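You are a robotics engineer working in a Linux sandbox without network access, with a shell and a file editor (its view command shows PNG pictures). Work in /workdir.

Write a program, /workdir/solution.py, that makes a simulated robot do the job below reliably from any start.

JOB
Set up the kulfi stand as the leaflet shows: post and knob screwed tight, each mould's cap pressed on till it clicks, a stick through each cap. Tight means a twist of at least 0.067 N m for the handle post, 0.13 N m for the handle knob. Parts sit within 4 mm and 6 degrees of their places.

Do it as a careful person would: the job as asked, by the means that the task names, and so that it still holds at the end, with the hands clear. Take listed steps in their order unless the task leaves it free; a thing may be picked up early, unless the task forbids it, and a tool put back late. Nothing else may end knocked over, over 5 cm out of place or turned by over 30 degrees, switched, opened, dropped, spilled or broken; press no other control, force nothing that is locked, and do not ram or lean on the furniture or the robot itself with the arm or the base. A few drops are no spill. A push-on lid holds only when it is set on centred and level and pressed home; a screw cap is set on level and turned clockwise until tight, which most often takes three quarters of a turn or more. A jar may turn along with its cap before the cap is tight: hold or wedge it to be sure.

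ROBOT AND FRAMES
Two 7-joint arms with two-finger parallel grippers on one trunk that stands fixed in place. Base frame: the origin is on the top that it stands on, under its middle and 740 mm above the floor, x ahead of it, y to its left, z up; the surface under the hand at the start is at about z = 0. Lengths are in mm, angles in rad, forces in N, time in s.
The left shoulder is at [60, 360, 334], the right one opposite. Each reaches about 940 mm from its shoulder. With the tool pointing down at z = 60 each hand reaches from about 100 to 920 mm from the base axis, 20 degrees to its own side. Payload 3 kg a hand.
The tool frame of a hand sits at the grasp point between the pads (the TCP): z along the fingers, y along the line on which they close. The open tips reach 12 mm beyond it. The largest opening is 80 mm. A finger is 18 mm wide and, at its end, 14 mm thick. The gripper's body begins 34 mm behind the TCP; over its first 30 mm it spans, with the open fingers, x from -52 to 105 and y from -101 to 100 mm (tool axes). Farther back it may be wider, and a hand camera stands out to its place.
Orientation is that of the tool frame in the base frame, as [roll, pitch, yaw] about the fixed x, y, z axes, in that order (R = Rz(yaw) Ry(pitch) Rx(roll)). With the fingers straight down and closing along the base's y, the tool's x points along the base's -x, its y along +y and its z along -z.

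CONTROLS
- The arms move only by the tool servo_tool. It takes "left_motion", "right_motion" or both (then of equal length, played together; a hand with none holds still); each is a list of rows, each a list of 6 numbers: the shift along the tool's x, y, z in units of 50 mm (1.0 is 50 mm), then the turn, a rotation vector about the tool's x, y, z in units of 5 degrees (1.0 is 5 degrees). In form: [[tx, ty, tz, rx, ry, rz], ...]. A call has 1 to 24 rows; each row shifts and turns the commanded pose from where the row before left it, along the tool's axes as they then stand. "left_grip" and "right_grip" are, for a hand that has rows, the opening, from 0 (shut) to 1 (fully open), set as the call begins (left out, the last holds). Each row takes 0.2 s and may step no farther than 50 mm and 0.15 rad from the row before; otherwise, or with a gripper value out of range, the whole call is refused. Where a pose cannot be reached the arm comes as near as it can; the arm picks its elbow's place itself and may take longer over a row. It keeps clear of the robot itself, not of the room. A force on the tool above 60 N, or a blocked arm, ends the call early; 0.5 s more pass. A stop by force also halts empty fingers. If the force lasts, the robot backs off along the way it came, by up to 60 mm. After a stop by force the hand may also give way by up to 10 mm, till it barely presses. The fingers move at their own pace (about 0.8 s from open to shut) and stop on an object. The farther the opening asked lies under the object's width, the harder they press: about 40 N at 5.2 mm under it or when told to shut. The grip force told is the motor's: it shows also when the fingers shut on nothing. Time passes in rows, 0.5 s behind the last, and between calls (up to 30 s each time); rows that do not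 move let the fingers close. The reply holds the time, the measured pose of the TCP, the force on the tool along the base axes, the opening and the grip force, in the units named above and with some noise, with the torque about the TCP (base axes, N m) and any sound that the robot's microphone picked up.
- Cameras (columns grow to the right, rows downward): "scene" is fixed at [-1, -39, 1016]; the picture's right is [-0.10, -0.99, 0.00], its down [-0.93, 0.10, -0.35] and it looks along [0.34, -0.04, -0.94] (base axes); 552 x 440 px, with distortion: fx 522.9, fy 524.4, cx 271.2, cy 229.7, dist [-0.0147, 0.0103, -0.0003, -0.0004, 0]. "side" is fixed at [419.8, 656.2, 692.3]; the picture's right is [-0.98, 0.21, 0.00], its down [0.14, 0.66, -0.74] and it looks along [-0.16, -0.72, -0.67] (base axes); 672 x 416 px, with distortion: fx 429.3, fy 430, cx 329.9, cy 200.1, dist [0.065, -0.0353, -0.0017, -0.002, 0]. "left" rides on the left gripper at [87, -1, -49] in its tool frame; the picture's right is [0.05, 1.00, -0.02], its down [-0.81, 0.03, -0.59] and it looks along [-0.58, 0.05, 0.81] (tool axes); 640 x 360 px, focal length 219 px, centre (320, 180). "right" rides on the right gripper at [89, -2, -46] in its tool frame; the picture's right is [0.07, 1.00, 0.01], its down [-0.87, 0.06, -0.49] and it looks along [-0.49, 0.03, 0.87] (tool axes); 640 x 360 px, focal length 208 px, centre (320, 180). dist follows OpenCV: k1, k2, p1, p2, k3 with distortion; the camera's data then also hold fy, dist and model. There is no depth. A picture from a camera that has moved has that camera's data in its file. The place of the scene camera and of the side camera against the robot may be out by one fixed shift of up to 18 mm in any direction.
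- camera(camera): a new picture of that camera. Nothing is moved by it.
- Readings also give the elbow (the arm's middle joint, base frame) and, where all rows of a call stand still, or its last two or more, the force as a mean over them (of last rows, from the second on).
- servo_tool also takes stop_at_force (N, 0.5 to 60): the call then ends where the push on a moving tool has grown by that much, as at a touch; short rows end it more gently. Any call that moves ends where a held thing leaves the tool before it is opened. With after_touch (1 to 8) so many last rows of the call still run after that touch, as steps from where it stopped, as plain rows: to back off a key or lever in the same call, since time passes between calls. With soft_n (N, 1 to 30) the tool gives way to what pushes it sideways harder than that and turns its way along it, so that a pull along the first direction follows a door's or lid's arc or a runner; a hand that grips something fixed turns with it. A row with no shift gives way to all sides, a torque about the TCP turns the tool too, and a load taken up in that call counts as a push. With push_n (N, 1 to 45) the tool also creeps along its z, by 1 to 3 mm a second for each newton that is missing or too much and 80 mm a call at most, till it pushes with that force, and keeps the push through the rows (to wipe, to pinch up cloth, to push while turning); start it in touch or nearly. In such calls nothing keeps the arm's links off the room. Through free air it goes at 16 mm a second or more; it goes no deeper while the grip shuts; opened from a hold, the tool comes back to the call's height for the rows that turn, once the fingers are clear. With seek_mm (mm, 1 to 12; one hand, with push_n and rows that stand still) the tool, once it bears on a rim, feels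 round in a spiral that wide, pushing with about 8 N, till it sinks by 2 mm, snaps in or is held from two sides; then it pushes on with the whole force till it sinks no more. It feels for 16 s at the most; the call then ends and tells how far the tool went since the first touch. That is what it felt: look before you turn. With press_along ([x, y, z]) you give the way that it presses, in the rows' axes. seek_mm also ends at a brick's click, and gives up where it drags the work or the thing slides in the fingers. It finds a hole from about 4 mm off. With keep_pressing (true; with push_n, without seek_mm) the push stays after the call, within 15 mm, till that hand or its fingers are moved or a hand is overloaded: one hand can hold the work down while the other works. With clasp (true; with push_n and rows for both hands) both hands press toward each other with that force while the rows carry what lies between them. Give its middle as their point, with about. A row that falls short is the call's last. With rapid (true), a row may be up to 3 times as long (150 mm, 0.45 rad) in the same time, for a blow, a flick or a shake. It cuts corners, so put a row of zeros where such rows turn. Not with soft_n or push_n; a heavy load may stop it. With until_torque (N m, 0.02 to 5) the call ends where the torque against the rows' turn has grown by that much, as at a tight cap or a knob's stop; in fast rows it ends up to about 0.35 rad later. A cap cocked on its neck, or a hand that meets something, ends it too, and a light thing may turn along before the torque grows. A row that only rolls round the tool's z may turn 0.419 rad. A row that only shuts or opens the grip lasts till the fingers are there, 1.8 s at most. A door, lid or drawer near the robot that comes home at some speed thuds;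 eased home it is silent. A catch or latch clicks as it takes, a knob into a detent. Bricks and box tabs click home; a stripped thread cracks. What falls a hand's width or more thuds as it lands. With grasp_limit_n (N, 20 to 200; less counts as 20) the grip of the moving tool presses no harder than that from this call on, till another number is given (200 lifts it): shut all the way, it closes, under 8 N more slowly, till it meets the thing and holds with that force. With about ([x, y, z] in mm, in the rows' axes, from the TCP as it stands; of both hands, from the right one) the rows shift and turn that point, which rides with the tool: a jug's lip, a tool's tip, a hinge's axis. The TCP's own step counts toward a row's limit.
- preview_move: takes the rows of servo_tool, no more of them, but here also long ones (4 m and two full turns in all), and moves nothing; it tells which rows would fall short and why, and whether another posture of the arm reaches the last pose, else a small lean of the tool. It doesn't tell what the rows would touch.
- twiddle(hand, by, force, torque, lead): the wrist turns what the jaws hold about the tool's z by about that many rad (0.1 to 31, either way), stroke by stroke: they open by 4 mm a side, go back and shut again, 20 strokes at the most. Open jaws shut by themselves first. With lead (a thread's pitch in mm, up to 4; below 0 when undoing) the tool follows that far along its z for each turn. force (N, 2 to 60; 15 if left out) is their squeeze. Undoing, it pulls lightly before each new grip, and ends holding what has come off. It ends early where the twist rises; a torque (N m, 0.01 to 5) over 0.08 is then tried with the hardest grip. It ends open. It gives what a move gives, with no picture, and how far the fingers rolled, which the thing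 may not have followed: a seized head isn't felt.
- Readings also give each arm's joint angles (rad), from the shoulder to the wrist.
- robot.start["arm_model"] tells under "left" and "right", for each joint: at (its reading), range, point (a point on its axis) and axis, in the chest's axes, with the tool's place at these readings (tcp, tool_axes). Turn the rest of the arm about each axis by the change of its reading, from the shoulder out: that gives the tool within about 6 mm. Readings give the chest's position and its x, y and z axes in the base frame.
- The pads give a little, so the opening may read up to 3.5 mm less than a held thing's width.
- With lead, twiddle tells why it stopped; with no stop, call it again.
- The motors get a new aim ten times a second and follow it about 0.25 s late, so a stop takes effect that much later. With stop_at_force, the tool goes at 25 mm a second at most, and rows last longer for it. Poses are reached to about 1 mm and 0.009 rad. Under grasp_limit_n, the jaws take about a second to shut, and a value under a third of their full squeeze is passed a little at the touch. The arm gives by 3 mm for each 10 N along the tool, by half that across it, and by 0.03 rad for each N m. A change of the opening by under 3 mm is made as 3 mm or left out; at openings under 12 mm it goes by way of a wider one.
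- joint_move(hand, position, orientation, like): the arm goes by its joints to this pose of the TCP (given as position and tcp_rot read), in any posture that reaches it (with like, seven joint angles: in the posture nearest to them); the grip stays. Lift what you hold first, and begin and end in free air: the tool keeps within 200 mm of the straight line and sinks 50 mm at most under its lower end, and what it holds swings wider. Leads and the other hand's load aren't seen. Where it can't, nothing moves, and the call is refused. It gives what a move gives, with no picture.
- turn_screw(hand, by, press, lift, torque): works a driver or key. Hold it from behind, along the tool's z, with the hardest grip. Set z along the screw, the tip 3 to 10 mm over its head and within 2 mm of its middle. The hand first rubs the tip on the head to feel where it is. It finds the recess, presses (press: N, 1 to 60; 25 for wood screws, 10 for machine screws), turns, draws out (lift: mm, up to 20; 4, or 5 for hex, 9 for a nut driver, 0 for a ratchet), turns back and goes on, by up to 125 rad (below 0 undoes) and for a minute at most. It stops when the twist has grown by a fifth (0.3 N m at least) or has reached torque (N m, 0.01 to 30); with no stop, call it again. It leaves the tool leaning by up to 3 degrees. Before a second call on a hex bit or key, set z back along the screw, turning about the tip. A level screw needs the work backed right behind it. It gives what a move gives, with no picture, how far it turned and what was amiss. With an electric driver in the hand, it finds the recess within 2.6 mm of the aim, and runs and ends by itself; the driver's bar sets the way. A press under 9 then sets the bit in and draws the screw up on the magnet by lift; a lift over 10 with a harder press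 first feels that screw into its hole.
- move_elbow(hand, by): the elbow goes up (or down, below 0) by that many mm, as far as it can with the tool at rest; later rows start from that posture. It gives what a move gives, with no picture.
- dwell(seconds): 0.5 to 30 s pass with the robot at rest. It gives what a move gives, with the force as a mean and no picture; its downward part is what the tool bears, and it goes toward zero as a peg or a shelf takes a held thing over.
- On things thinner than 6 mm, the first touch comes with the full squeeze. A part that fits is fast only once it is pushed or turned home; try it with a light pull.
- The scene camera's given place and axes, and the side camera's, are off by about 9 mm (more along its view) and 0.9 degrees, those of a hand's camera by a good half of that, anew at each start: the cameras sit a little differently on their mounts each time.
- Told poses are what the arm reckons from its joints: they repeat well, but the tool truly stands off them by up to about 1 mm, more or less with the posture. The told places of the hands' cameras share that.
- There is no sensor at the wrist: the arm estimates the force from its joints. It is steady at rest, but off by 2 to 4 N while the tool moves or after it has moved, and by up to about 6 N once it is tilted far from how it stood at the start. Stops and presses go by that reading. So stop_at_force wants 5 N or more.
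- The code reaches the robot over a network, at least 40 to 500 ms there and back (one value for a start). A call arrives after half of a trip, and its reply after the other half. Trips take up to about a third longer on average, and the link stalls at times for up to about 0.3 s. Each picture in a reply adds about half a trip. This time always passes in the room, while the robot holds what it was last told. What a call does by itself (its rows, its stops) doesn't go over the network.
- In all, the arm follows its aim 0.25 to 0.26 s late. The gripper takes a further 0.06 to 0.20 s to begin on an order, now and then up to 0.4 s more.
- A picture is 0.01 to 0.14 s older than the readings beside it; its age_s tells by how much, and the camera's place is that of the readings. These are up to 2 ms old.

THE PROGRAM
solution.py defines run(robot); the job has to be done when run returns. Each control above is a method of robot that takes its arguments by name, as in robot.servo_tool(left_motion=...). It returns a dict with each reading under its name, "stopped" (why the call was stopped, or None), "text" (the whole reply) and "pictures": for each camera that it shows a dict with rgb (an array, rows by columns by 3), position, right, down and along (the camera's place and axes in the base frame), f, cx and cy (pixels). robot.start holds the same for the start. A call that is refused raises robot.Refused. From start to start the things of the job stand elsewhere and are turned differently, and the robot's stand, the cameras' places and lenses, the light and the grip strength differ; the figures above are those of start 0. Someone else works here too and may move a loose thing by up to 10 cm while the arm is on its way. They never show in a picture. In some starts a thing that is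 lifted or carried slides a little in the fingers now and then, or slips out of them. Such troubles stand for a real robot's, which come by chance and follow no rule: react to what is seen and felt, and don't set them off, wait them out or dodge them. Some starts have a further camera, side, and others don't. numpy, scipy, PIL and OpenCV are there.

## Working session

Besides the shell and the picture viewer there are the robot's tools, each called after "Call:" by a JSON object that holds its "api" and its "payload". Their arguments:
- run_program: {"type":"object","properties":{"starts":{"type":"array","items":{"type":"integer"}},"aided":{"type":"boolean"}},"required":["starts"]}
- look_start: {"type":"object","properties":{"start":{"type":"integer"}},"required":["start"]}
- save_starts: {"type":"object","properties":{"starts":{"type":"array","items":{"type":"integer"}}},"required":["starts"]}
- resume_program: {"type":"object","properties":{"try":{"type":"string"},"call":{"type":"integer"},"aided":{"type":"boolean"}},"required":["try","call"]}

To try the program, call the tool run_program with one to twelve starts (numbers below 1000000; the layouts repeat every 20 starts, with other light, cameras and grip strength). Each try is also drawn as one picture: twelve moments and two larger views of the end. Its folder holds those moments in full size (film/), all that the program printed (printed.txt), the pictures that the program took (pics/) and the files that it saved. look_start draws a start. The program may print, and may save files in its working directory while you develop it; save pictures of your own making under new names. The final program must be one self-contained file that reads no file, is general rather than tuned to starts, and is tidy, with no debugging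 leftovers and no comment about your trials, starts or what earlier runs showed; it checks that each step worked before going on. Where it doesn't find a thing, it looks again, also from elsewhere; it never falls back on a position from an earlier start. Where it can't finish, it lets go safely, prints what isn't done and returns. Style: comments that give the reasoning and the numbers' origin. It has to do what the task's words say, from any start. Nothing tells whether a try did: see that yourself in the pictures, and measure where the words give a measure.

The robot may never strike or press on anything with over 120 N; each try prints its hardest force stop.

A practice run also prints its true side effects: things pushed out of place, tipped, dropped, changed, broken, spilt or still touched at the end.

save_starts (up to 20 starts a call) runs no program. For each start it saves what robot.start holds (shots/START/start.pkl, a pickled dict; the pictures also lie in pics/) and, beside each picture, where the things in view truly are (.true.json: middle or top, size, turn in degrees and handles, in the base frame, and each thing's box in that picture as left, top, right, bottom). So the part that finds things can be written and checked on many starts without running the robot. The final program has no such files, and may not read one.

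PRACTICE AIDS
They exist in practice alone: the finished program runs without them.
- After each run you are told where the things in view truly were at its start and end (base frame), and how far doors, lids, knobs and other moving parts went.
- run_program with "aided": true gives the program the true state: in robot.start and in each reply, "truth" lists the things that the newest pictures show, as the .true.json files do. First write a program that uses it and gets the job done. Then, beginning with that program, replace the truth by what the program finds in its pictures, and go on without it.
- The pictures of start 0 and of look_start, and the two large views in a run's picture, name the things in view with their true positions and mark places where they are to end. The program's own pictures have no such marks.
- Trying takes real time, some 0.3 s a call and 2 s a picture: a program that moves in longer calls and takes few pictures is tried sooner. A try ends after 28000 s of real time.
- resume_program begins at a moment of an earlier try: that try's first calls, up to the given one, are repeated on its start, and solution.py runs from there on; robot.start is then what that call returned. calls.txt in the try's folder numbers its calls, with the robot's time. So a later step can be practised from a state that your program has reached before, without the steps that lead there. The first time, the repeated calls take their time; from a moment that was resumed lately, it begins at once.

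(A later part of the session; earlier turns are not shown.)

Call:
{"api": "run_program", "payload": {"starts": [146,151,155,142,143,144,147,148,149,150,152,153], "aided": true}}

```text
start 146: the program ran to its end; ended at 1713 s after 1228 calls; force stops 0; side effects: none; picture: runs/043_start146/film.png
truly, at the start (base frame, mm): kulfi stand middle [285.0, 164.0, 22.0], turned -81.0 degrees; kulfi mould middle [244.0, 452.0, 38.0], turned 150.0 degrees; kulfi stick middle [434.0, 3.0, 59.0], turned 100.0 degrees; kulfi mould middle [409.0, 333.0, 38.0], turned -82.0 degrees; kulfi stick middle [441.0, -34.0, 59.0], turned 100.0 degrees; kulfi mould middle [407.0, 224.0, 30.0], turned 106.0 degrees; kulfi stick middle [447.0, -71.0, 59.0], turned 100.0 degrees; kulfi mould middle [341.0, 521.0, 38.0], turned -139.0 degrees; kulfi stick middle [454.0, -108.0, 59.0], turned 100.0 degrees; kulfi mould middle [319.0, 412.0, 38.0], turned -114.0 degrees; kulfi stick middle [460.0, -145.0, 59.0], turned 100.0 degrees; kulfi mould middle [351.0, 322.0, 38.0], turned 152.0 degrees; kulfi stick middle [467.0, -182.0, 59.0], turned 100.0 degrees; handle post middle [188.0, 349.0, 38.0], turned 112.0 degrees; handle knob middle [91.0, 466.0, 2.0], turned -72.0 degrees; kulfi mould cap middle [123.0, -88.0, -1.0], turned -139.0 degrees
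truly, at the end (base frame, mm): kulfi stand middle [286.0, 168.0, 22.0], turned -102.0 degrees; kulfi mould middle [231.0, 149.0, 38.0], turned 12.0 degrees; kulfi stick middle [297.0, 224.0, 63.0], turned 120.0 degrees; kulfi mould middle [328.0, 129.0, 38.0], turned -50.0 degrees; kulfi stick middle [341.0, 186.0, 63.0], turned 108.0 degrees; kulfi mould middle [243.0, 206.0, 38.0], turned 147.0 degrees; kulfi stick middle [243.0, 206.0, 63.0], turned 148.0 degrees; kulfi mould middle [341.0, 185.0, 38.0], turned 162.0 degrees; kulfi stick middle [328.0, 129.0, 63.0], turned 76.0 degrees; kulfi mould middle [298.0, 224.0, 38.0], turned -97.0 degrees; kulfi stick middle [231.0, 149.0, 63.0], turned 169.0 degrees; kulfi mould middle [273.0, 111.0, 38.0], turned 108.0 degrees; kulfi stick middle [273.0, 111.0, 63.0], turned 28.0 degrees; handle post middle [286.0, 168.0, 83.0], turned -61.0 degrees; handle knob middle [286.0, 168.0, 125.0], turned -176.0 degrees; kulfi mould cap middle [328.0, 129.0, 78.0], turned -137.0 degrees
Setback: the left hand can't get at a post that way

start 151: the program ran to its end; ended at 1866 s after 1469 calls; force stops 0; side effects: none; picture: runs/043_start151/film.png
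truly, at the start (base frame, mm): kulfi stand middle [297.0, 95.0, 29.0], turned -96.0 degrees; kulfi mould middle [364.0, 396.0, 46.0], turned -114.0 degrees; kulfi stick middle [445.0, -99.0, 68.0], turned 84.0 degrees; kulfi mould middle [332.0, 350.0, 46.0], turned 45.0 degrees; kulfi stick middle [440.0, -139.0, 68.0], turned 84.0 degrees; kulfi mould middle [420.0, 290.0, 46.0], turned 101.0 degrees; kulfi stick middle [436.0, -178.0, 68.0], turned 84.0 degrees; kulfi mould middle [427.0, 474.0, 46.0], turned -68.0 degrees; kulfi stick middle [432.0, -218.0, 68.0], turned 84.0 degrees; kulfi mould middle [445.0, 158.0, 38.0], turned -122.0 degrees; kulfi stick middle [428.0, -258.0, 68.0], turned 84.0 degrees; kulfi mould middle [452.0, 48.0, 38.0], turned 119.0 degrees; kulfi stick middle [424.0, -297.0, 68.0], turned 84.0 degrees; handle post middle [240.0, 310.0, 46.0], turned 119.0 degrees; handle knob middle [246.0, 348.0, 16.0], turned -125.0 degrees; kulfi mould cap middle [252.0, -94.0, 12.0], turned -134.0 degrees
truly, at the end (base frame, mm): kulfi stand middle [296.0, 94.0, 29.0], turned -123.0 degrees; kulfi mould middle [262.0, 42.0, 46.0], turned 169.0 degrees; kulfi stick middle [358.0, 92.0, 72.0], turned 102.0 degrees; kulfi mould middle [234.0, 97.0, 46.0], turned -107.0 degrees; kulfi stick middle [234.0, 97.0, 72.0], turned 144.0 degrees; kulfi mould middle [325.0, 39.0, 46.0], turned 118.0 degrees; kulfi stick middle [325.0, 39.0, 72.0], turned 64.0 degrees; kulfi mould middle [268.0, 149.0, 46.0], turned -39.0 degrees; kulfi stick middle [268.0, 149.0, 72.0], turned 134.0 degrees; kulfi mould middle [358.0, 92.0, 46.0], turned -136.0 degrees; kulfi stick middle [261.0, 42.0, 72.0], turned 138.0 degrees; kulfi mould middle [328.0, 147.0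, 46.0], turned 164.0 degrees; kulfi stick middle [329.0, 147.0, 72.0], turned 137.0 degrees; handle post middle [296.0, 94.0, 94.0], turned -30.0 degrees; handle knob middle [296.0, 94.0, 139.0], turned 157.0 degrees; kulfi mould cap middle [328.0, 147.0, 88.0], turned 176.0 degrees
Setback: the left hand can't get at a knob that way
Setback: the right hand can't get at a knob that way
Setback: the grip missed a knob
Setback: a knob is no longer where it was
Setback: the stand is not to be seen

start 155: the program ran to its end; ended at 2133 s after 1271 calls; force stops 0; side effects: none; picture: runs/043_start155/film.png
truly, at the start (base frame, mm): kulfi stand middle [275.0, -72.0, 23.0], turned -59.0 degrees; kulfi mould middle [168.0, 262.0, 40.0], turned -54.0 degrees; kulfi stick middle [479.0, -145.0, 62.0], turned 121.0 degrees; kulfi mould middle [170.0, 168.0, 40.0], turned 41.0 degrees; kulfi stick middle [499.0, -179.0, 62.0], turned 121.0 degrees; kulfi mould middle [250.0, 91.0, 40.0], turned -147.0 degrees; kulfi stick middle [519.0, -212.0, 62.0], turned 121.0 degrees; kulfi mould middle [382.0, 60.0, 32.0], turned -3.0 degrees; kulfi stick middle [539.0, -246.0, 62.0], turned 121.0 degrees; kulfi mould middle [257.0, 223.0, 40.0], turned 45.0 degrees; kulfi stick middle [564.0, -290.0, 62.0], turned -149.0 degrees; kulfi mould middle [304.0, 149.0, 40.0], turned 158.0 degrees; kulfi stick middle [579.0, -313.0, 62.0], turned 121.0 degrees; handle post middle [119.0, 84.0, 40.0], turned -138.0 degrees; handle knob middle [-26.0, 73.0, 3.0], turned 36.0 degrees; kulfi mould cap middle [226.0, -364.0, -1.0], turned 145.0 degrees
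truly, at the end (base frame, mm): kulfi stand middle [277.0, -72.0, 23.0], turned -91.0 degrees; kulfi mould middle [329.0, -44.0, 40.0], turned -18.0 degrees; kulfi stick middle [328.0, -104.0, 66.0], turned 143.0 degrees; kulfi mould middle [225.0, -41.0, 40.0], turned -56.0 degrees; kulfi stick middle [277.0, -133.0, 66.0], turned 129.0 degrees; kulfi mould middle [276.0, -133.0, 40.0], turned -116.0 degrees; kulfi stick middle [226.0, -41.0, 66.0], turned -155.0 degrees; kulfi mould middle [276.0, -13.0, 40.0], turned 63.0 degrees; kulfi stick middle [277.0, -13.0, 66.0], turned 163.0 degrees; kulfi mould middle [224.0, -103.0, 40.0], turned -21.0 degrees; kulfi stick middle [224.0, -102.0, 66.0], turned 20.0 degrees; kulfi mould middle [328.0, -104.0, 40.0], turned 139.0 degrees; kulfi stick middle [330.0, -43.0, 66.0], turned 159.0 degrees; handle post middle [277.0, -72.0, 87.0], turned -133.0 degrees; handle knob middle [277.0, -72.0, 131.0], turned 164.0 degrees; kulfi mould cap middle [225.0, -41.0, 81.0], turned -152.0 degrees
Setback: a cap is no longer where it was
Setback: a cap is no longer where it was

start 142: the program ran to its end; ended at 1738 s after 1264 calls; force stops 0; side effects: none; picture: runs/043_start142/film.png
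truly, at the start (base frame, mm): kulfi stand middle [286.0, 14.0, 33.0], turned -86.0 degrees; kulfi mould middle [285.0, 402.0, 51.0], turned 137.0 degrees; kulfi stick middle [444.0, -141.0, 74.0], turned 94.0 degrees; kulfi mould middle [334.0, 303.0, 51.0], turned 119.0 degrees; kulfi stick middle [447.0, -182.0, 74.0], turned 94.0 degrees; kulfi mould middle [294.0, 215.0, 51.0], turned 150.0 degrees; kulfi stick middle [450.0, -224.0, 74.0], turned 94.0 degrees; kulfi mould middle [437.0, 239.0, 51.0], turned -162.0 degrees; kulfi stick middle [453.0, -266.0, 74.0], turned 94.0 degrees; kulfi mould middle [399.0, 314.0, 51.0], turned 174.0 degrees; kulfi stick middle [455.0, -307.0, 74.0], turned 94.0 degrees; kulfi mould middle [356.0, 219.0, 51.0], turned -32.0 degrees; kulfi stick middle [458.0, -349.0, 74.0], turned 94.0 degrees; handle post middle [198.0, 257.0, 51.0], turned -137.0 degrees; handle knob middle [167.0, 233.0, 19.0], turned 135.0 degrees; kulfi mould cap middle [274.0, -169.0, 16.0], turned -49.0 degrees
truly, at the end (base frame, mm): kulfi stand middle [285.0, 15.0, 33.0], turned -107.0 degrees; kulfi mould middle [303.0, 77.0, 51.0], turned 144.0 degrees; kulfi stick middle [303.0, 77.0, 78.0], turned 127.0 degrees; kulfi mould middle [348.0, 30.0, 51.0], turned 92.0 degrees; kulfi stick middle [265.0, -47.0, 78.0], turned 59.0 degrees; kulfi mould middle [222.0, 0.0, 51.0], turned 74.0 degrees; kulfi stick middle [347.0, 30.0, 78.0], turned 129.0 degrees; kulfi mould middle [266.0, -48.0, 51.0], turned 156.0 degrees; kulfi stick middle [221.0, 0.0, 78.0], turned -157.0 degrees; kulfi mould middle [240.0, 61.0, 51.0], turned 27.0 degrees; kulfi stick middle [241.0, 61.0, 78.0], turned 152.0 degrees; kulfi mould middle [329.0, -32.0,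 51.0], turned -130.0 degrees; kulfi stick middle [328.0, -32.0, 78.0], turned 121.0 degrees; handle post middle [285.0, 15.0, 101.0], turned -30.0 degrees; handle knob middle [285.0, 15.0, 148.0], turned -36.0 degrees; kulfi mould cap middle [303.0, 77.0, 95.0], turned -105.0 degrees
Setback: the left arm fell short

start 143: the program ran to its end; ended at 1850 s after 1328 calls; force stops 0; side effects: none; picture: runs/043_start143/film.png
truly, at the start (base frame, mm): kulfi stand middle [285.0, -160.0, 30.0], turned -96.0 degrees; kulfi mould middle [337.0, 195.0, 48.0], turned 80.0 degrees; kulfi stick middle [445.0, -333.0, 72.0], turned 84.0 degrees; kulfi mould middle [386.0, 109.0, 48.0], turned -118.0 degrees; kulfi stick middle [440.0, -376.0, 72.0], turned 84.0 degrees; kulfi mould middle [366.0, -22.0, 48.0], turned -111.0 degrees; kulfi stick middle [436.0, -418.0, 72.0], turned 84.0 degrees; kulfi mould middle [407.0, 182.0, 48.0], turned 136.0 degrees; kulfi stick middle [432.0, -460.0, 72.0], turned 84.0 degrees; kulfi mould middle [470.0, 65.0, 48.0], turned 132.0 degrees; kulfi stick middle [428.0, -503.0, 72.0], turned 84.0 degrees; kulfi mould middle [451.0, -133.0, 39.0], turned -150.0 degrees; kulfi stick middle [423.0, -545.0, 72.0], turned 84.0 degrees; handle post middle [247.0, 43.0, 49.0], turned 14.0 degrees; handle knob middle [287.0, 156.0, 16.0], turned 76.0 degrees; kulfi mould cap middle [234.0, -362.0, 12.0], turned -10.0 degrees
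truly, at the end (base frame, mm): kulfi stand middle [282.0, -160.0, 30.0], turned 42.0 degrees; kulfi mould middle [235.0, -204.0, 48.0], turned -88.0 degrees; kulfi stick middle [331.0, -116.0, 76.0], turned 117.0 degrees; kulfi mould middle [345.0, -180.0, 48.0], turned -88.0 degrees; kulfi stick middle [296.0, -226.0, 76.0], turned 69.0 degrees; kulfi mould middle [220.0, -141.0, 48.0], turned 64.0 degrees; kulfi stick middle [269.0, -96.0, 76.0], turned 148.0 degrees; kulfi mould middle [296.0, -225.0, 48.0], turned 120.0 degrees; kulfi stick middle [346.0, -180.0, 76.0], turned 137.0 degrees; kulfi mould middle [269.0, -96.0, 48.0], turned -129.0 degrees; kulfi stick middle [220.0, -140.0, 76.0], turned -178.0 degrees; kulfi mould middle [331.0, -116.0, 48.0], turned -91.0 degrees; kulfi stick middle [235.0, -204.0, 76.0], turned -168.0 degrees; handle post middle [282.0, -160.0, 100.0], turned 17.0 degrees; handle knob middle [282.0, -160.0, 147.0], turned 144.0 degrees; kulfi mould cap middle [345.0, -180.0, 93.0], turned -42.0 degrees
Setback: the stand is not to be seen
Setback: the stand is not to be seen
Setback: a cap met the mould's rim
Setback: no free seat was within reach
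Setback: the stand is not to be seen

start 144: the program ran to its end; ended at 4437 s after 4030 calls; force stops 0; side effects: none; picture: runs/043_start144/film.png
truly, at the start (base frame, mm): kulfi stand middle [285.0, 110.0, 32.0], turned -88.0 degrees; kulfi mould middle [318.0, 508.0, 50.0], turned 167.0 degrees; kulfi stick middle [453.0, -45.0, 74.0], turned 90.0 degrees; kulfi mould middle [371.0, 325.0, 50.0], turned 135.0 degrees; kulfi stick middle [453.0, -86.0, 74.0], turned 90.0 degrees; kulfi mould middle [437.0, 241.0, 50.0], turned 26.0 degrees; kulfi stick middle [453.0, -128.0, 74.0], turned 90.0 degrees; kulfi mould middle [317.0, 418.0, 50.0], turned -23.0 degrees; kulfi stick middle [454.0, -170.0, 74.0], turned 90.0 degrees; kulfi mould middle [408.0, 381.0, 50.0], turned -150.0 degrees; kulfi stick middle [454.0, -212.0, 74.0], turned 90.0 degrees; kulfi mould middle [424.0, 144.0, 42.0], turned 25.0 degrees; kulfi stick middle [454.0, -254.0, 74.0], turned 90.0 degrees; handle post middle [206.0, 325.0, 51.0], turned 89.0 degrees; handle knob middle [167.0, 301.0, 19.0], turned -124.0 degrees; kulfi mould cap middle [58.0, -98.0, 7.0], turned 118.0 degrees
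truly, at the end (base frame, mm): kulfi stand middle [282.0, 111.0, 32.0], turned -100.0 degrees; kulfi mould middle [232.0, 154.0, 50.0], turned -11.0 degrees; kulfi stick middle [220.0, 91.0, 78.0], turned 46.0 degrees; kulfi mould middle [293.0, 175.0, 50.0], turned 151.0 degrees; kulfi stick middle [292.0, 175.0, 78.0], turned 142.0 degrees; kulfi mould middle [341.0, 134.0, 50.0], turned -11.0 degrees; kulfi stick middle [231.0, 154.0, 78.0], turned 132.0 degrees; kulfi mould middle [331.0, 69.0, 50.0], turned -153.0 degrees; kulfi stick middle [320.0, 64.0, 101.0], turned 12.0 degrees; kulfi mould middle [270.0, 48.0, 50.0], turned 149.0 degrees; kulfi stick middle [330.0, 69.0, 78.0], turned 81.0 degrees; kulfi mould middle [221.0, 91.0, 50.0], turned -45.0 degrees; kulfi stick middle [270.0, 48.0, 78.0], turned 63.0 degrees; handle post middle [282.0, 111.0, 101.0], turned 171.0 degrees; handle knob middle [282.0, 111.0, 148.0], turned 108.0 degrees; kulfi mould cap middle [221.0, 91.0, 95.0], turned 58.0 degrees
Setback: the right hand can't get at a cap that way
Setback: the stand is not to be seen
Setback: the stand is not to be seen
Setback: stopped in row 10 (left hand): the arm was blocked (arm near the other arm); the commanded pose is now the measured one
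Setback: a stick did not go in
Setback: a stick did not go in
Setback: the hand met nothing where the stand should be
Setback: the hand met nothing where the stand should be
Setback: the hand met nothing where the stand should be
Setback: the hand met nothing where the stand should be
Setback: the hand met nothing where the stand should be
Setback: a stick is not in its place
Setback: no stick was found that a hand can get at
Setback: no stick was found that a hand can get at
Setback: no stick was found that a hand can get at
Setback: no stick was found that a hand can get at
Setback: no stick was found that a hand can get at
Setback: a stick is no longer where it was
Setback: no stick was found that a hand can get at
Setback: no stick was found that a hand can get at
Setback: a stick is no longer where it was
Setback: no stick was found that a hand can get at
Not done: stick 6

start 147: the program ran to its end; ended at 1629 s after 1271 calls; force stops 0; side effects: none; picture: runs/043_start147/film.png
truly, at the start (base frame, mm): kulfi stand middle [319.0, -57.0, 29.0], turned -88.0 degrees; kulfi mould middle [348.0, 213.0, 46.0], turned 142.0 degrees; kulfi stick middle [462.0, -218.0, 68.0], turned 94.0 degrees; kulfi mould middle [466.0, -38.0, 38.0], turned -88.0 degrees; kulfi stick middle [465.0, -258.0, 68.0], turned 94.0 degrees; kulfi mould middle [368.0, 111.0, 46.0], turned 48.0 degrees; kulfi stick middle [468.0, -298.0, 68.0], turned 94.0 degrees; kulfi mould middle [422.0, 281.0, 46.0], turned -118.0 degrees; kulfi stick middle [470.0, -337.0, 68.0], turned 94.0 degrees; kulfi mould middle [425.0, 192.0, 46.0], turned -24.0 degrees; kulfi stick middle [473.0, -377.0, 68.0], turned 94.0 degrees; kulfi mould middle [428.0, 102.0,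 46.0], turned 86.0 degrees; kulfi stick middle [476.0, -416.0, 68.0], turned 94.0 degrees; handle post middle [251.0, 126.0, 46.0], turned 111.0 degrees; handle knob middle [97.0, 147.0, 8.0], turned -21.0 degrees; kulfi mould cap middle [303.0, -303.0, 13.0], turned 8.0 degrees
truly, at the end (base frame, mm): kulfi stand middle [313.0, -59.0, 29.0], turned -160.0 degrees; kulfi mould middle [359.0, -99.0, 46.0], turned -158.0 degrees; kulfi stick middle [359.0, -98.0, 72.0], turned 115.0 degrees; kulfi mould middle [266.0, -19.0, 46.0], turned 77.0 degrees; kulfi stick middle [372.0, -39.0, 72.0], turned 121.0 degrees; kulfi mould middle [371.0, -39.0, 46.0], turned 57.0 degrees; kulfi stick middle [301.0, -119.0, 72.0], turned 53.0 degrees; kulfi mould middle [302.0, -119.0, 46.0], turned -168.0 degrees; kulfi stick middle [325.0, 3.0, 72.0], turned 145.0 degrees; kulfi mould middle [256.0, -79.0, 46.0], turned -100.0 degrees; kulfi stick middle [265.0, -19.0, 72.0], turned 146.0 degrees; kulfi mould middle [325.0, 3.0, 46.0], turned 148.0 degrees; kulfi stick middle [255.0, -80.0, 72.0], turned -136.0 degrees; handle post middle [313.0, -59.0, 94.0], turned -65.0 degrees; handle knob middle [313.0, -59.0, 138.0], turned -102.0 degrees; kulfi mould cap middle [302.0, -119.0, 88.0], turned -42.0 degrees
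Setback: the stand is not to be seen
Setback: a stick did not go in

start 148: the program ran to its end; ended at 1932 s after 1510 calls; force stops 0; side effects: none; picture: runs/043_start148/film.png
truly, at the start (base frame, mm): kulfi stand middle [247.0, -119.0, 27.0], turned -76.0 degrees; kulfi mould middle [186.0, 242.0, 45.0], turned -134.0 degrees; kulfi stick middle [425.0, -242.0, 67.0], turned 104.0 degrees; kulfi mould middle [255.0, 85.0, 45.0], turned -103.0 degrees; kulfi stick middle [435.0, -281.0, 67.0], turned 104.0 degrees; kulfi mould middle [369.0, -40.0, 36.0], turned -22.0 degrees; kulfi stick middle [445.0, -321.0, 67.0], turned 104.0 degrees; kulfi mould middle [322.0, 291.0, 45.0], turned 112.0 degrees; kulfi stick middle [455.0, -360.0, 67.0], turned 104.0 degrees; kulfi mould middle [273.0, 31.0, 45.0], turned 20.0 degrees; kulfi stick middle [465.0, -400.0, 67.0], turned 104.0 degrees; kulfi mould middle [394.0, -113.0, 36.0], turned -71.0 degrees; kulfi stick middle [475.0, -439.0, 67.0], turned 104.0 degrees; handle post middle [129.0, 87.0, 45.0], turned -99.0 degrees; handle knob middle [34.0, 106.0, 6.0], turned -27.0 degrees; kulfi mould cap middle [223.0, -370.0, 10.0], turned 139.0 degrees
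truly, at the end (base frame, mm): kulfi stand middle [248.0, -119.0, 27.0], turned -90.0 degrees; kulfi mould middle [248.0, -55.0, 45.0], turned -56.0 degrees; kulfi stick middle [248.0, -181.0, 72.0], turned 76.0 degrees; kulfi mould middle [303.0, -88.0, 45.0], turned -74.0 degrees; kulfi stick middle [194.0, -150.0, 72.0], turned -141.0 degrees; kulfi mould middle [194.0, -150.0, 45.0], turned 60.0 degrees; kulfi stick middle [303.0, -151.0, 72.0], turned 131.0 degrees; kulfi mould middle [194.0, -89.0, 45.0], turned -29.0 degrees; kulfi stick middle [303.0, -89.0, 72.0], turned 153.0 degrees; kulfi mould middle [303.0, -152.0, 45.0], turned 12.0 degrees; kulfi stick middle [194.0, -88.0, 72.0], turned 168.0 degrees; kulfi mould middle [248.0, -182.0, 45.0], turned -108.0 degrees; kulfi stick middle [248.0, -54.0, 72.0], turned 171.0 degrees; handle post middle [248.0, -119.0, 94.0], turned 30.0 degrees; handle knob middle [248.0, -119.0, 140.0], turned -4.0 degrees; kulfi mould cap middle [248.0, -55.0, 88.0], turned -162.0 degrees
Setback: a cap is no longer where it was
Setback: a cap is no longer where it was

start 149: the program ran to its end; ended at 1791 s after 1339 calls; force stops 0; side effects: none; picture: runs/043_start149/film.png
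truly, at the start (base frame, mm): kulfi stand middle [266.0, 68.0, 31.0], turned -98.0 degrees; kulfi mould middle [330.0, 419.0, 47.0], turned 74.0 degrees; kulfi stick middle [401.0, -98.0, 69.0], turned 88.0 degrees; kulfi mould middle [325.0, 331.0, 47.0], turned 59.0 degrees; kulfi stick middle [400.0, -137.0, 69.0], turned 88.0 degrees; kulfi mould middle [321.0, 243.0, 47.0], turned -104.0 degrees; kulfi stick middle [398.0, -176.0, 69.0], turned 88.0 degrees; kulfi mould middle [413.0, 200.0, 47.0], turned -75.0 degrees; kulfi stick middle [397.0, -215.0, 69.0], turned 88.0 degrees; kulfi mould middle [395.0, 425.0, 47.0], turned 47.0 degrees; kulfi stick middle [396.0, -255.0, 69.0], turned 88.0 degrees; kulfi mould middle [413.0, 49.0, 39.0], turned -80.0 degrees; kulfi stick middle [395.0, -294.0, 69.0], turned 88.0 degrees; handle post middle [234.0, 313.0, 48.0], turned -104.0 degrees; handle knob middle [285.0, 292.0, 18.0], turned 116.0 degrees; kulfi mould cap middle [80.0, -96.0, 6.0], turned 16.0 degrees
truly, at the end (base frame, mm): kulfi stand middle [267.0, 70.0, 31.0], turned -99.0 degrees; kulfi mould middle [324.0, 91.0, 47.0], turned 32.0 degrees; kulfi stick middle [275.0, 129.0, 73.0], turned 133.0 degrees; kulfi mould middle [275.0, 129.0, 47.0], turned 92.0 degrees; kulfi stick middle [324.0, 90.0, 73.0], turned 112.0 degrees; kulfi mould middle [220.0, 107.0, 47.0], turned 141.0 degrees; kulfi stick middle [219.0, 107.0, 73.0], turned 116.0 degrees; kulfi mould middle [313.0, 31.0, 47.0], turned -155.0 degrees; kulfi stick middle [313.0, 30.0, 73.0], turned 87.0 degrees; kulfi mould middle [210.0, 48.0, 47.0], turned -50.0 degrees; kulfi stick middle [210.0, 47.0, 73.0], turned 167.0 degrees; kulfi mould middle [257.0, 8.0, 47.0],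 turned 112.0 degrees; kulfi stick middle [257.0, 8.0, 73.0], turned 25.0 degrees; handle post middle [267.0, 70.0, 95.0], turned -21.0 degrees; handle knob middle [267.0, 70.0, 139.0], turned 17.0 degrees; kulfi mould cap middle [210.0, 48.0, 89.0], turned 163.0 degrees
Setback: stopped in row 5 (left hand): the held thing left the tool; the commanded pose is now the measured one
Setback: the right hand can't get at a cap that way

start 150: the program ran to its end; ended at 5370 s after 3915 calls; force stops 0; side effects: none; picture: runs/043_start150/film.png
truly, at the start (base frame, mm): kulfi stand middle [321.0, 37.0, 29.0], turned -92.0 degrees; kulfi mould middle [394.0, 358.0, 46.0], turned 178.0 degrees; kulfi stick middle [449.0, -145.0, 70.0], turned 89.0 degrees; kulfi mould middle [380.0, 279.0, 46.0], turned 171.0 degrees; kulfi stick middle [448.0, -186.0, 70.0], turned 89.0 degrees; kulfi mould middle [474.0, 49.0, 38.0], turned -69.0 degrees; kulfi stick middle [448.0, -228.0, 70.0], turned 89.0 degrees; kulfi mould middle [468.0, 392.0, 46.0], turned 141.0 degrees; kulfi stick middle [447.0, -270.0, 70.0], turned 89.0 degrees; kulfi mould middle [472.0, 164.0, 46.0], turned 162.0 degrees; kulfi stick middle [446.0, -312.0, 70.0], turned 89.0 degrees; kulfi mould middle [378.0, 172.0, 46.0], turned -97.0 degrees; kulfi stick middle [445.0, -354.0, 70.0], turned 89.0 degrees; handle post middle [259.0, 258.0, 47.0], turned -120.0 degrees; handle knob middle [220.0, 331.0, 15.0], turned 96.0 degrees; kulfi mould cap middle [161.0, -190.0, 8.0], turned 32.0 degrees
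truly, at the end (base frame, mm): kulfi stand middle [321.0, 37.0, 29.0], turned -108.0 degrees; kulfi mould middle [277.0, 85.0, 46.0], turned -132.0 degrees; kulfi stick middle [365.0, -12.0, 74.0], turned 85.0 degrees; kulfi mould middle [365.0, -12.0, 46.0], turned -144.0 degrees; kulfi stick middle [301.0, -23.0, 74.0], turned 10.0 degrees; kulfi mould middle [340.0, 98.0, 46.0], turned -19.0 degrees; kulfi stick middle [384.0, -97.0, 4.0], turned 44.0 degrees; kulfi mould middle [384.0, 50.0, 46.0], turned 93.0 degrees; kulfi stick middle [277.0, 85.0, 74.0], turned 139.0 degrees; kulfi mould middle [259.0, 24.0, 46.0], turned 76.0 degrees; kulfi stick middle [258.0, 24.0, 74.0], turned -158.0 degrees; kulfi mould middle [301.0, -24.0, 46.0], turned -123.0 degrees; kulfi stick middle [383.0, 50.0, 74.0], turned 138.0 degrees; handle post middle [321.0, 37.0, 97.0], turned -95.0 degrees; handle knob middle [321.0, 37.0, 144.0], turned 156.0 degrees; kulfi mould cap middle [365.0, -12.0, 91.0], turned 39.0 degrees
Setback: the left arm fell short
Setback: the stand is not to be seen
Setback: the stand is not to be seen
Setback: the stand is not to be seen
Setback: stopped in row 11 (right hand): the held thing left the tool; the commanded pose is now the measured one
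Setback: no stick was found that a hand can get at
Setback: no stick was found that a hand can get at
Setback: no stick was found that a hand can get at
Setback: no stick was found that a hand can get at
Setback: no stick was found that a hand can get at
Setback: no stick was found that a hand can get at
Setback: no stick was found that a hand can get at
Setback: no stick was found that a hand can get at
Setback: no stick was found that a hand can get at
Setback: no stick was found that a hand can get at
Not done: stick 6

start 152: the program ran to its end; ended at 2136 s after 1375 calls; force stops 0; side effects: none; picture: runs/043_start152/film.png
truly, at the start (base frame, mm): kulfi stand middle [338.0, -106.0, 31.0], turned -79.0 degrees; kulfi mould middle [296.0, 253.0, 49.0], turned -43.0 degrees; kulfi stick middle [512.0, -236.0, 73.0], turned 101.0 degrees; kulfi mould middle [482.0, -33.0, 40.0], turned -97.0 degrees; kulfi stick middle [519.0, -277.0, 73.0], turned 101.0 degrees; kulfi mould middle [360.0, 43.0, 49.0], turned 22.0 degrees; kulfi stick middle [527.0, -319.0, 73.0], turned 101.0 degrees; kulfi mould middle [357.0, 230.0, 49.0], turned -157.0 degrees; kulfi stick middle [535.0, -361.0, 73.0], turned 101.0 degrees; kulfi mould middle [478.0, 125.0, 49.0], turned 49.0 degrees; kulfi stick middle [531.0, -395.0, 73.0], turned 44.0 degrees; kulfi mould middle [380.0, 126.0, 49.0], turned 175.0 degrees; kulfi stick middle [543.0, -473.0, 73.0], turned -42.0 degrees; handle post middle [229.0, 94.0, 49.0], turned -124.0 degrees; handle knob middle [136.0, 123.0, 8.0], turned 123.0 degrees; kulfi mould cap middle [334.0, -351.0, 13.0], turned -129.0 degrees
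truly, at the end (base frame, mm): kulfi stand middle [332.0, -110.0, 31.0], turned -132.0 degrees; kulfi mould middle [311.0, -47.0, 49.0], turned 108.0 degrees; kulfi stick middle [312.0, -46.0, 77.0], turned 129.0 degrees; kulfi mould middle [351.0, -172.0, 49.0], turned 170.0 degrees; kulfi stick middle [289.0, -160.0, 77.0], turned 102.0 degrees; kulfi mould middle [289.0, -160.0, 49.0], turned -4.0 degrees; kulfi stick middle [350.0, -172.0, 77.0], turned 88.0 degrees; kulfi mould middle [268.0, -97.0, 49.0], turned 94.0 degrees; kulfi stick middle [395.0, -124.0, 77.0], turned 140.0 degrees; kulfi mould middle [395.0, -123.0, 49.0], turned 22.0 degrees; kulfi stick middle [268.0, -96.0, 77.0], turned 88.0 degrees; kulfi mould middle [375.0, -61.0, 49.0], turned -157.0 degrees; kulfi stick middle [376.0, -61.0, 77.0], turned 16.0 degrees; handle post middle [332.0, -110.0, 100.0], turned 30.0 degrees; handle knob middle [332.0, -110.0, 148.0], turned 72.0 degrees; kulfi mould cap middle [395.0, -123.0, 94.0], turned -75.0 degrees

start 153: the program ran to its end; ended at 1733 s after 1372 calls; force stops 0; side effects: none; picture: runs/043_start153/film.png
truly, at the start (base frame, mm): kulfi stand middle [286.0, 90.0, 34.0], turned -93.0 degrees; kulfi mould middle [331.0, 449.0, 52.0], turned 14.0 degrees; kulfi stick middle [425.0, -76.0, 77.0], turned 87.0 degrees; kulfi mould middle [434.0, 288.0, 52.0], turned 178.0 degrees; kulfi stick middle [422.0, -119.0, 77.0], turned 87.0 degrees; kulfi mould middle [437.0, 73.0, 44.0], turned -166.0 degrees; kulfi stick middle [420.0, -162.0, 77.0], turned 87.0 degrees; kulfi mould middle [415.0, 401.0, 52.0], turned 154.0 degrees; kulfi stick middle [418.0, -205.0, 77.0], turned 87.0 degrees; kulfi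 mould middle [362.0, 328.0, 52.0], turned -55.0 degrees; kulfi stick middle [415.0, -247.0, 77.0], turned 87.0 degrees; kulfi mould middle [449.0, 177.0, 44.0], turned 172.0 degrees; kulfi stick middle [413.0, -290.0, 77.0], turned 87.0 degrees; handle post middle [226.0, 310.0, 53.0], turned 98.0 degrees; handle knob middle [199.0, 414.0, 20.0], turned 92.0 degrees; kulfi mould cap middle [185.0, -65.0, 17.0], turned 0.0 degrees
truly, at the end (base frame, mm): kulfi stand middle [286.0, 93.0, 34.0], turned -121.0 degrees; kulfi mould middle [321.0, 149.0, 52.0], turned -5.0 degrees; kulfi stick middle [253.0, 36.0, 81.0], turned 64.0 degrees; kulfi mould middle [352.0, 91.0, 52.0], turned 117.0 degrees; kulfi stick middle [254.0, 150.0, 81.0], turned 114.0 degrees; kulfi mould middle [319.0, 36.0, 52.0], turned 142.0 degrees; kulfi stick middle [352.0, 91.0, 81.0], turned 102.0 degrees; kulfi mould middle [253.0, 36.0, 52.0], turned 95.0 degrees; kulfi stick middle [220.0, 94.0, 81.0], turned 153.0 degrees; kulfi mould middle [220.0, 93.0, 52.0], turned -167.0 degrees; kulfi stick middle [319.0, 36.0, 81.0], turned 104.0 degrees; kulfi mould middle [254.0, 150.0, 52.0], turned -120.0 degrees; kulfi stick middle [321.0, 150.0, 81.0], turned 139.0 degrees; handle post middle [286.0, 93.0, 105.0], turned -11.0 degrees; handle knob middle [286.0, 93.0, 152.0], turned -54.0 degrees; kulfi mould cap middle [321.0, 149.0, 98.0], turned 62.0 degrees
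Setback: the left hand can't get at a knob that way
Setback: the right hand can't get at a knob that way
Setback: the left arm can't roll its forearm there
Setback: the stand has been moved
```

```bash
cd /workdir; dev/tr 043 "TROUBLE|REFUSED|thud|turn_stand|put_back" 190 14
```

```text
== 043_start142 [1264 1738s] END real 1981 cpu 136 pics 210
[255 374s] !! TROUBLE the left arm fell short in take/feel/_checked_play/play
== 043_start143 [1327 1850s] END real 2114 cpu 146 pics 223
[560 825s] REFUSED joint_move it found no way there; nothing moved
[595 866s] !! TROUBLE the stand is not to be seen in track_stand
[704 1006s] !! TROUBLE the stand is not to be seen in track_stand
[725 1036s] !! TROUBLE a cap met the mould's rim in add/place/press_cap
[958 1330s] > turn_stand right cap
[989 1380s] !! TROUBLE no free seat was within reach in turn_stand
== 043_start144 [4028 4437s] END real 5057 cpu 293 pics 906
[649 856s] !! TROUBLE the right hand can't get at a cap that way in choose_grasp
[726 948s] REFUSED joint_move it found no way there; nothing moved
[743 970s] REFUSED joint_move it found no way there; nothing moved
[839 1088s] !! TROUBLE the stand is not to be seen in track_stand
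[904 1163s] !! TROUBLE the stand is not to be seen in track_stand
[955 1235s] !! TROUBLE stopped in row 10 (left hand): the arm was blocked (arm near the other arm); the commanded pose is now the measured one in survey/look_round/look/reach_any/travel/_che
[1194 1536s] !! TROUBLE a stick did not go in in add/place
[1216 1557s] !! TROUBLE a stick did not go in in add/place
[1237 1582s] !! TROUBLE the hand met nothing where the stand should be in lower
[1257 1605s] !! TROUBLE the hand met nothing where the stand should be in lower
[1333 1704s] heard: thud
[1352 1718s] !! TROUBLE a stick is not in its place in add
[1672 2048s] !! TROUBLE the right arm fell short in survey/look_round/look/reach_any/travel/_checked_play/play
[1854 2244s] !! TROUBLE no stick was found that a hand can get at in choose_part
== 043_start146 [1224 1713s] END real 1920 cpu 138 pics 206
[115 176s] !! TROUBLE the left hand can't get at a post that way in choose_grasp
[669 1011s] REFUSED joint_move it found no way there; nothing moved
[821 1210s] REFUSED joint_move it found no way there; nothing moved
== 043_start147 [1271 1629s] END real 1861 cpu 144 pics 225
[821 1087s] !! TROUBLE the stand is not to be seen in track_stand
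[1020 1326s] !! TROUBLE a stick did not go in in add/place
== 043_start148 [1509 1932s] END real 2213 cpu 171 pics 287
[284 419s] REFUSED joint_move it found no way there; nothing moved
[750 1042s] !! TROUBLE a cap is no longer where it was in take
[763 1061s] !! TROUBLE a cap is no longer where it was in nearest
== 043_start149 [1339 1791s] END real 2086 cpu 159 pics 225
[579 865s] heard: thud
[579 865s] !! TROUBLE stopped in row 5 (left hand): the held thing left the tool; the commanded pose is now the measured one in bring/get_clear/rise/_checked_play/play
[752 1072s] !! TROUBLE the right hand can't get at a cap that way in choose_grasp
== 043_start150 [3915 5370s] END real 5427 cpu 280 pics 984
[285 466s] !! TROUBLE the left arm fell short in take/feel/_checked_play/play
[798 1253s] !! TROUBLE the stand is not to be seen in track_stand
[903 1398s] !! TROUBLE the stand is not to be seen in track_stand
[1059 1607s] heard: thud
[1059 1607s] !! TROUBLE stopped in row 11 (right hand): the held thing left the tool; the commanded pose is now the measured one in bring/travel/_checked_play/play
[1650 2409s] !! TROUBLE no stick was found that a hand can get at in choose_part
[1900 2734s] !! TROUBLE no stick was found that a hand can get at in choose_part
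== 043_start151 [1469 1866s] END real 2195 cpu 176 pics 239
[280 390s] !! TROUBLE the left hand can't get at a knob that way in choose_grasp
[347 419s] !! TROUBLE the right hand can't get at a knob that way in choose_grasp
[388 486s] !! TROUBLE the grip missed a knob in take
[419 537s] !! TROUBLE a knob is no longer where it was in nearest
[932 1224s] !! TROUBLE the stand is not to be seen in track_stand
== 043_start152 [1375 2136s] END real 2438 cpu 135 pics 208
== 043_start153 [1372 1733s] END real 2006 cpu 176 pics 229
[302 421s] !! TROUBLE the left hand can't get at a knob that way in choose_grasp
[326 454s] !! TROUBLE the right hand can't get at a knob that way in choose_grasp
[362 503s] !! TROUBLE the left arm can't roll its forearm there in take
[615 855s] !! TROUBLE the stand has been moved in bring/check
== 043_start155 [1271 2132s] END real 2508 cpu 238 pics 216
[931 1594s] !! TROUBLE a cap is no longer where it was in take
[947 1623s] !! TROUBLE a cap is no longer where it was in nearest
```

```bash
cd /workdir && grep -n "add stick" runs/043_start144/log.txt | head -8; awk '/add stick/{c++} c>=6' runs/043_start144/log.txt | grep -v "< survey" | sed 's/  */ /g' | cut -c1-200 | head -60
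```

```text
270:[1033 1344s] > add stick
287:[1077 1399s] > add stick
301:[1118 1447s] > add stick
315:[1162 1502s] > add stick
329:[1197 1540s] > add stick
337:[1218 1559s] > add stick
344:[1239 1585s] > add stick
349:[1259 1608s] > add stick
[1218 1559s] > add stick
[1224 1564s] < track_stand (V,V) = 0.20 [281.2 111.62 -2.73 19.4 ] err[-0.8 0.6 0.4]
[1233 1571s] < bring right True = (2,[231.5 154.77 138.31 1.25 0.27]) held [-34.03 0.08 123.54 0.25 1.87 0.07]
[1234 1573s] stopped: stopped in row 7 (right hand): the force on the tool changed by as much as was asked; the commanded pose now l
[1235 1574s] stopped: stopped in row 3 (right hand): the force on the tool changed by as much as was asked; the commanded pose now l
[1237 1582s] !! TROUBLE the hand met nothing where the stand should be in lower
[1237 1582s] > recover
[1239 1585s] > add stick
[1245 1589s] < track_stand (V,V) = 0.37 [281.09 111.36 -2.73 19.48] err[-0.9 0.4 0.4]
[1255 1597s] < bring right True = (2,[230.8 156.7 139.04 1.77 0.27]) held [-31.99 0.02 124.86 0.22 1.89 0.07]
[1257 1605s] !! TROUBLE the hand met nothing where the stand should be in lower
[1257 1605s] > recover
[1259 1608s] > add stick
[1265 1613s] < track_stand (V,V) = 0.13 [281.17 111.27 -2.73 19.47] err[-0.8 0.3 0.4]
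[1274 1621s] < bring right True = (2,[227.57 158.42 139.85 2.3 0.28]) held [-30.31 -0.11 126.21 0.15 1.34 0.04]
[1276 1629s] !! TROUBLE the hand met nothing where the stand should be in lower
[1276 1629s] > recover
[1278 1632s] > add stick
[1284 1638s] < track_stand (V,V) = 0.17 [281.09 111.33 -2.73 19.54] err[-0.9 0.3 0.4]
[1293 1646s] < bring right True = (2,[224.42 156.44 140.45 2.82 0.27]) held [-27.95 -0.16 127.44 0.13 1.81 0.04]
[1295 1654s] !! TROUBLE the hand met nothing where the stand should be in lower
[1295 1654s] > recover
[1297 1658s] > add stick
[1303 1664s] < track_stand (V,V) = 0.17 [280.94 111.36 -2.73 19.53] err[-1.1 0.4 0.4]
[1310 1670s] < bring right True = (2,[231.12 154.51 139.03 -0.06 0.22]) held [-28.43 -0.13 125.69 0.12 4.51 0.04]
[1312 1678s] !! TROUBLE the hand met nothing where the stand should be in lower
[1312 1678s] > recover
[1314 1681s] > add stick
[1320 1687s] < track_stand (V,V) = 0.16 [281.02 111.34 -2.73 19.59] err[-1. 0.3 0.4]
[1329 1693s] < bring right True = (4,[269.03 47.69 139.08 1.23 0.22]) held [-28.34 -0.2 125.76 0.09 4.54 0.03]
[1331 1701s] stopped: stopped in row 7 (right hand): the force on the tool changed by as much as was asked; the commanded pose now l
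[1332 1702s] stopped: stopped in row 2 (right hand): the force on the tool changed by as much as was asked; the commanded pose now l
[1332 1702s] < lower right [269.03 47.69 139.08 1.23 0.22] 16 = -0.28
[1333 1704s] heard: thud
[1341 1710s] < track_stand (V,V) = 0.31 [281.3 111.42 -2.73 19.62] err[-0.7 0.4 0.4]
[1345 1713s] robot says no right [221.62 175.82 219.09 1.28 0.3 ] row 6 (row 6: the arm would meet the other arm; short by 15.0 mm and 0.035 rad; no clear posture reaches the last pose from here; it d
[1346 1713s] robot says no right [221.62 175.82 219.09 1.28 0.3 ] row 23 (row 23: the arm would meet the other arm; short by 9.0 mm and 0.017 rad; no clear posture reaches the last pose from here; it 
[1352 1718s] < track_stand (V,V,V) = 0.46 [281.06 111.57 -2.73 19.78] err[-0.9 0.6 0.4]
[1352 1718s] < confirm stick right 4 = 0.01 off [0.9 0.5 0. ] False
[1352 1718s] !! TROUBLE a stick is not in its place in add
[1352 1718s] > recover
[1354 1721s] > add stick
[1435 1796s] robot says no right [104.47 118.05 243. 0.06 0. ] row 10,11 (row 10: the arm would meet the other arm; short by 22.0 mm and 0.105 rad; no clear posture reaches the last pose from here; it
[1436 1796s] robot says no right [104.47 118.05 243. 0.06 0. ] row 23,24 (row 23: the arm would meet the other arm; short by 19.0 mm and 0.035 rad; no clear posture reaches the last pose from here; it
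[1437 1796s] robot says no right [ 86.68 116.94 219.09 0.06 0.3 ] row 9,10 (row 9: the arm would meet the other arm; short by 3.0 mm and 0.017 rad; no clear posture reaches the last pose from here; it
[1438 1796s] robot says no right [ 86.68 116.94 219.09 0.06 0.3 ] row 23,24 (row 23: the arm would meet the other arm; short by 8.0 mm and 0.017 rad; no clear posture reaches the last pose from here; 
[1439 1796s] robot says no right [ 61.98 136.14 219.09 0.87 0.3 ] row 6,7,8,9 (row 6: the arm would meet the other arm; short by 25.0 mm and 0.035 rad; no clear posture reaches the last pose from here
[1440 1796s] robot says no right [ 61.98 136.14 219.09 0.87 0.3 ] row 21,22,23,24 (row 21: the arm would meet the other arm; short by 11.0 mm and 0.017 rad; no clear posture reaches the last pose from
[1441 1796s] robot says no right [ 81.76 118.8 203.93 0.8 0.55] row 6,7,8 (row 6: the arm would meet the other arm; short by 11.0 mm and 0.017 rad; no clear posture reaches the last pose from here; it
[1442 1796s] robot says no right [ 81.76 118.8 203.93 0.8 0.55] row 22,23,24 (row 22: the arm would meet the other arm; short by 3.0 mm and 0.0 rad; no clear posture reaches the last pose from here; i
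[1443 1796s] robot says no right [ 9.4 116.61 203.93 2.4 0.55] row 6,7,8,9,10,11,12 (row 6: the arm would meet the other arm; short by 16.0 mm and 0.052 rad; no clear posture reaches the last pose fro
[1444 1796s] robot says no right [ 9.4 116.61 203.93 2.4 0.55] row 19,20,21,22,23,24 (row 19: the arm would meet the other arm; short by 35.0 mm and 0.07 rad; no clear posture reaches the last pose fr
[1445 1796s] robot says no right [ 44.37 122.71 219.09 1.6 0.3 ] row 7,8,9 (row 7: the arm would meet the other arm; short by 33.0 mm and 0.07 rad; another posture of the arm reaches the last pose)
[1495 1861s] < choose_part stick = (right,False,stick[ 453.45 -254.26 5.27])
[1510 1880s] < nearest stick [ 453.45 -254.26 5.27] = [ 453.48 -253.72 5.27 0. 0. 0. ] 0.66 err[-0.5 0.3 -0.5]
[1512 1880s] < choose_grasp right False stick[ 453.48 -253.72 5.27] (V,V,V) = [ 453.48 -253.72 131.17 0.26 0.3 ] 
[1519 1890s] < take stick = open 6.1 w 6.3 held [-36.83 0. 120.64 0. 0. 0. ]
[1525 1896s] < track_stand (V) = 0.80 [281.21 112.05 -2.73 19.5 ] err[-0.8 1. 0.4]
[1527 1898s] < track_stand (V) = 0.35 [281.03 111.81 -2.73 19.55] err[-1. 0.8 0.4]
[1530 1901s] < bring right False = (4,[269.98 47.55 136.59 -0.21 0.3 ]) held [-36.65 0.26 120.99 0. -0.2 0. ]
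```

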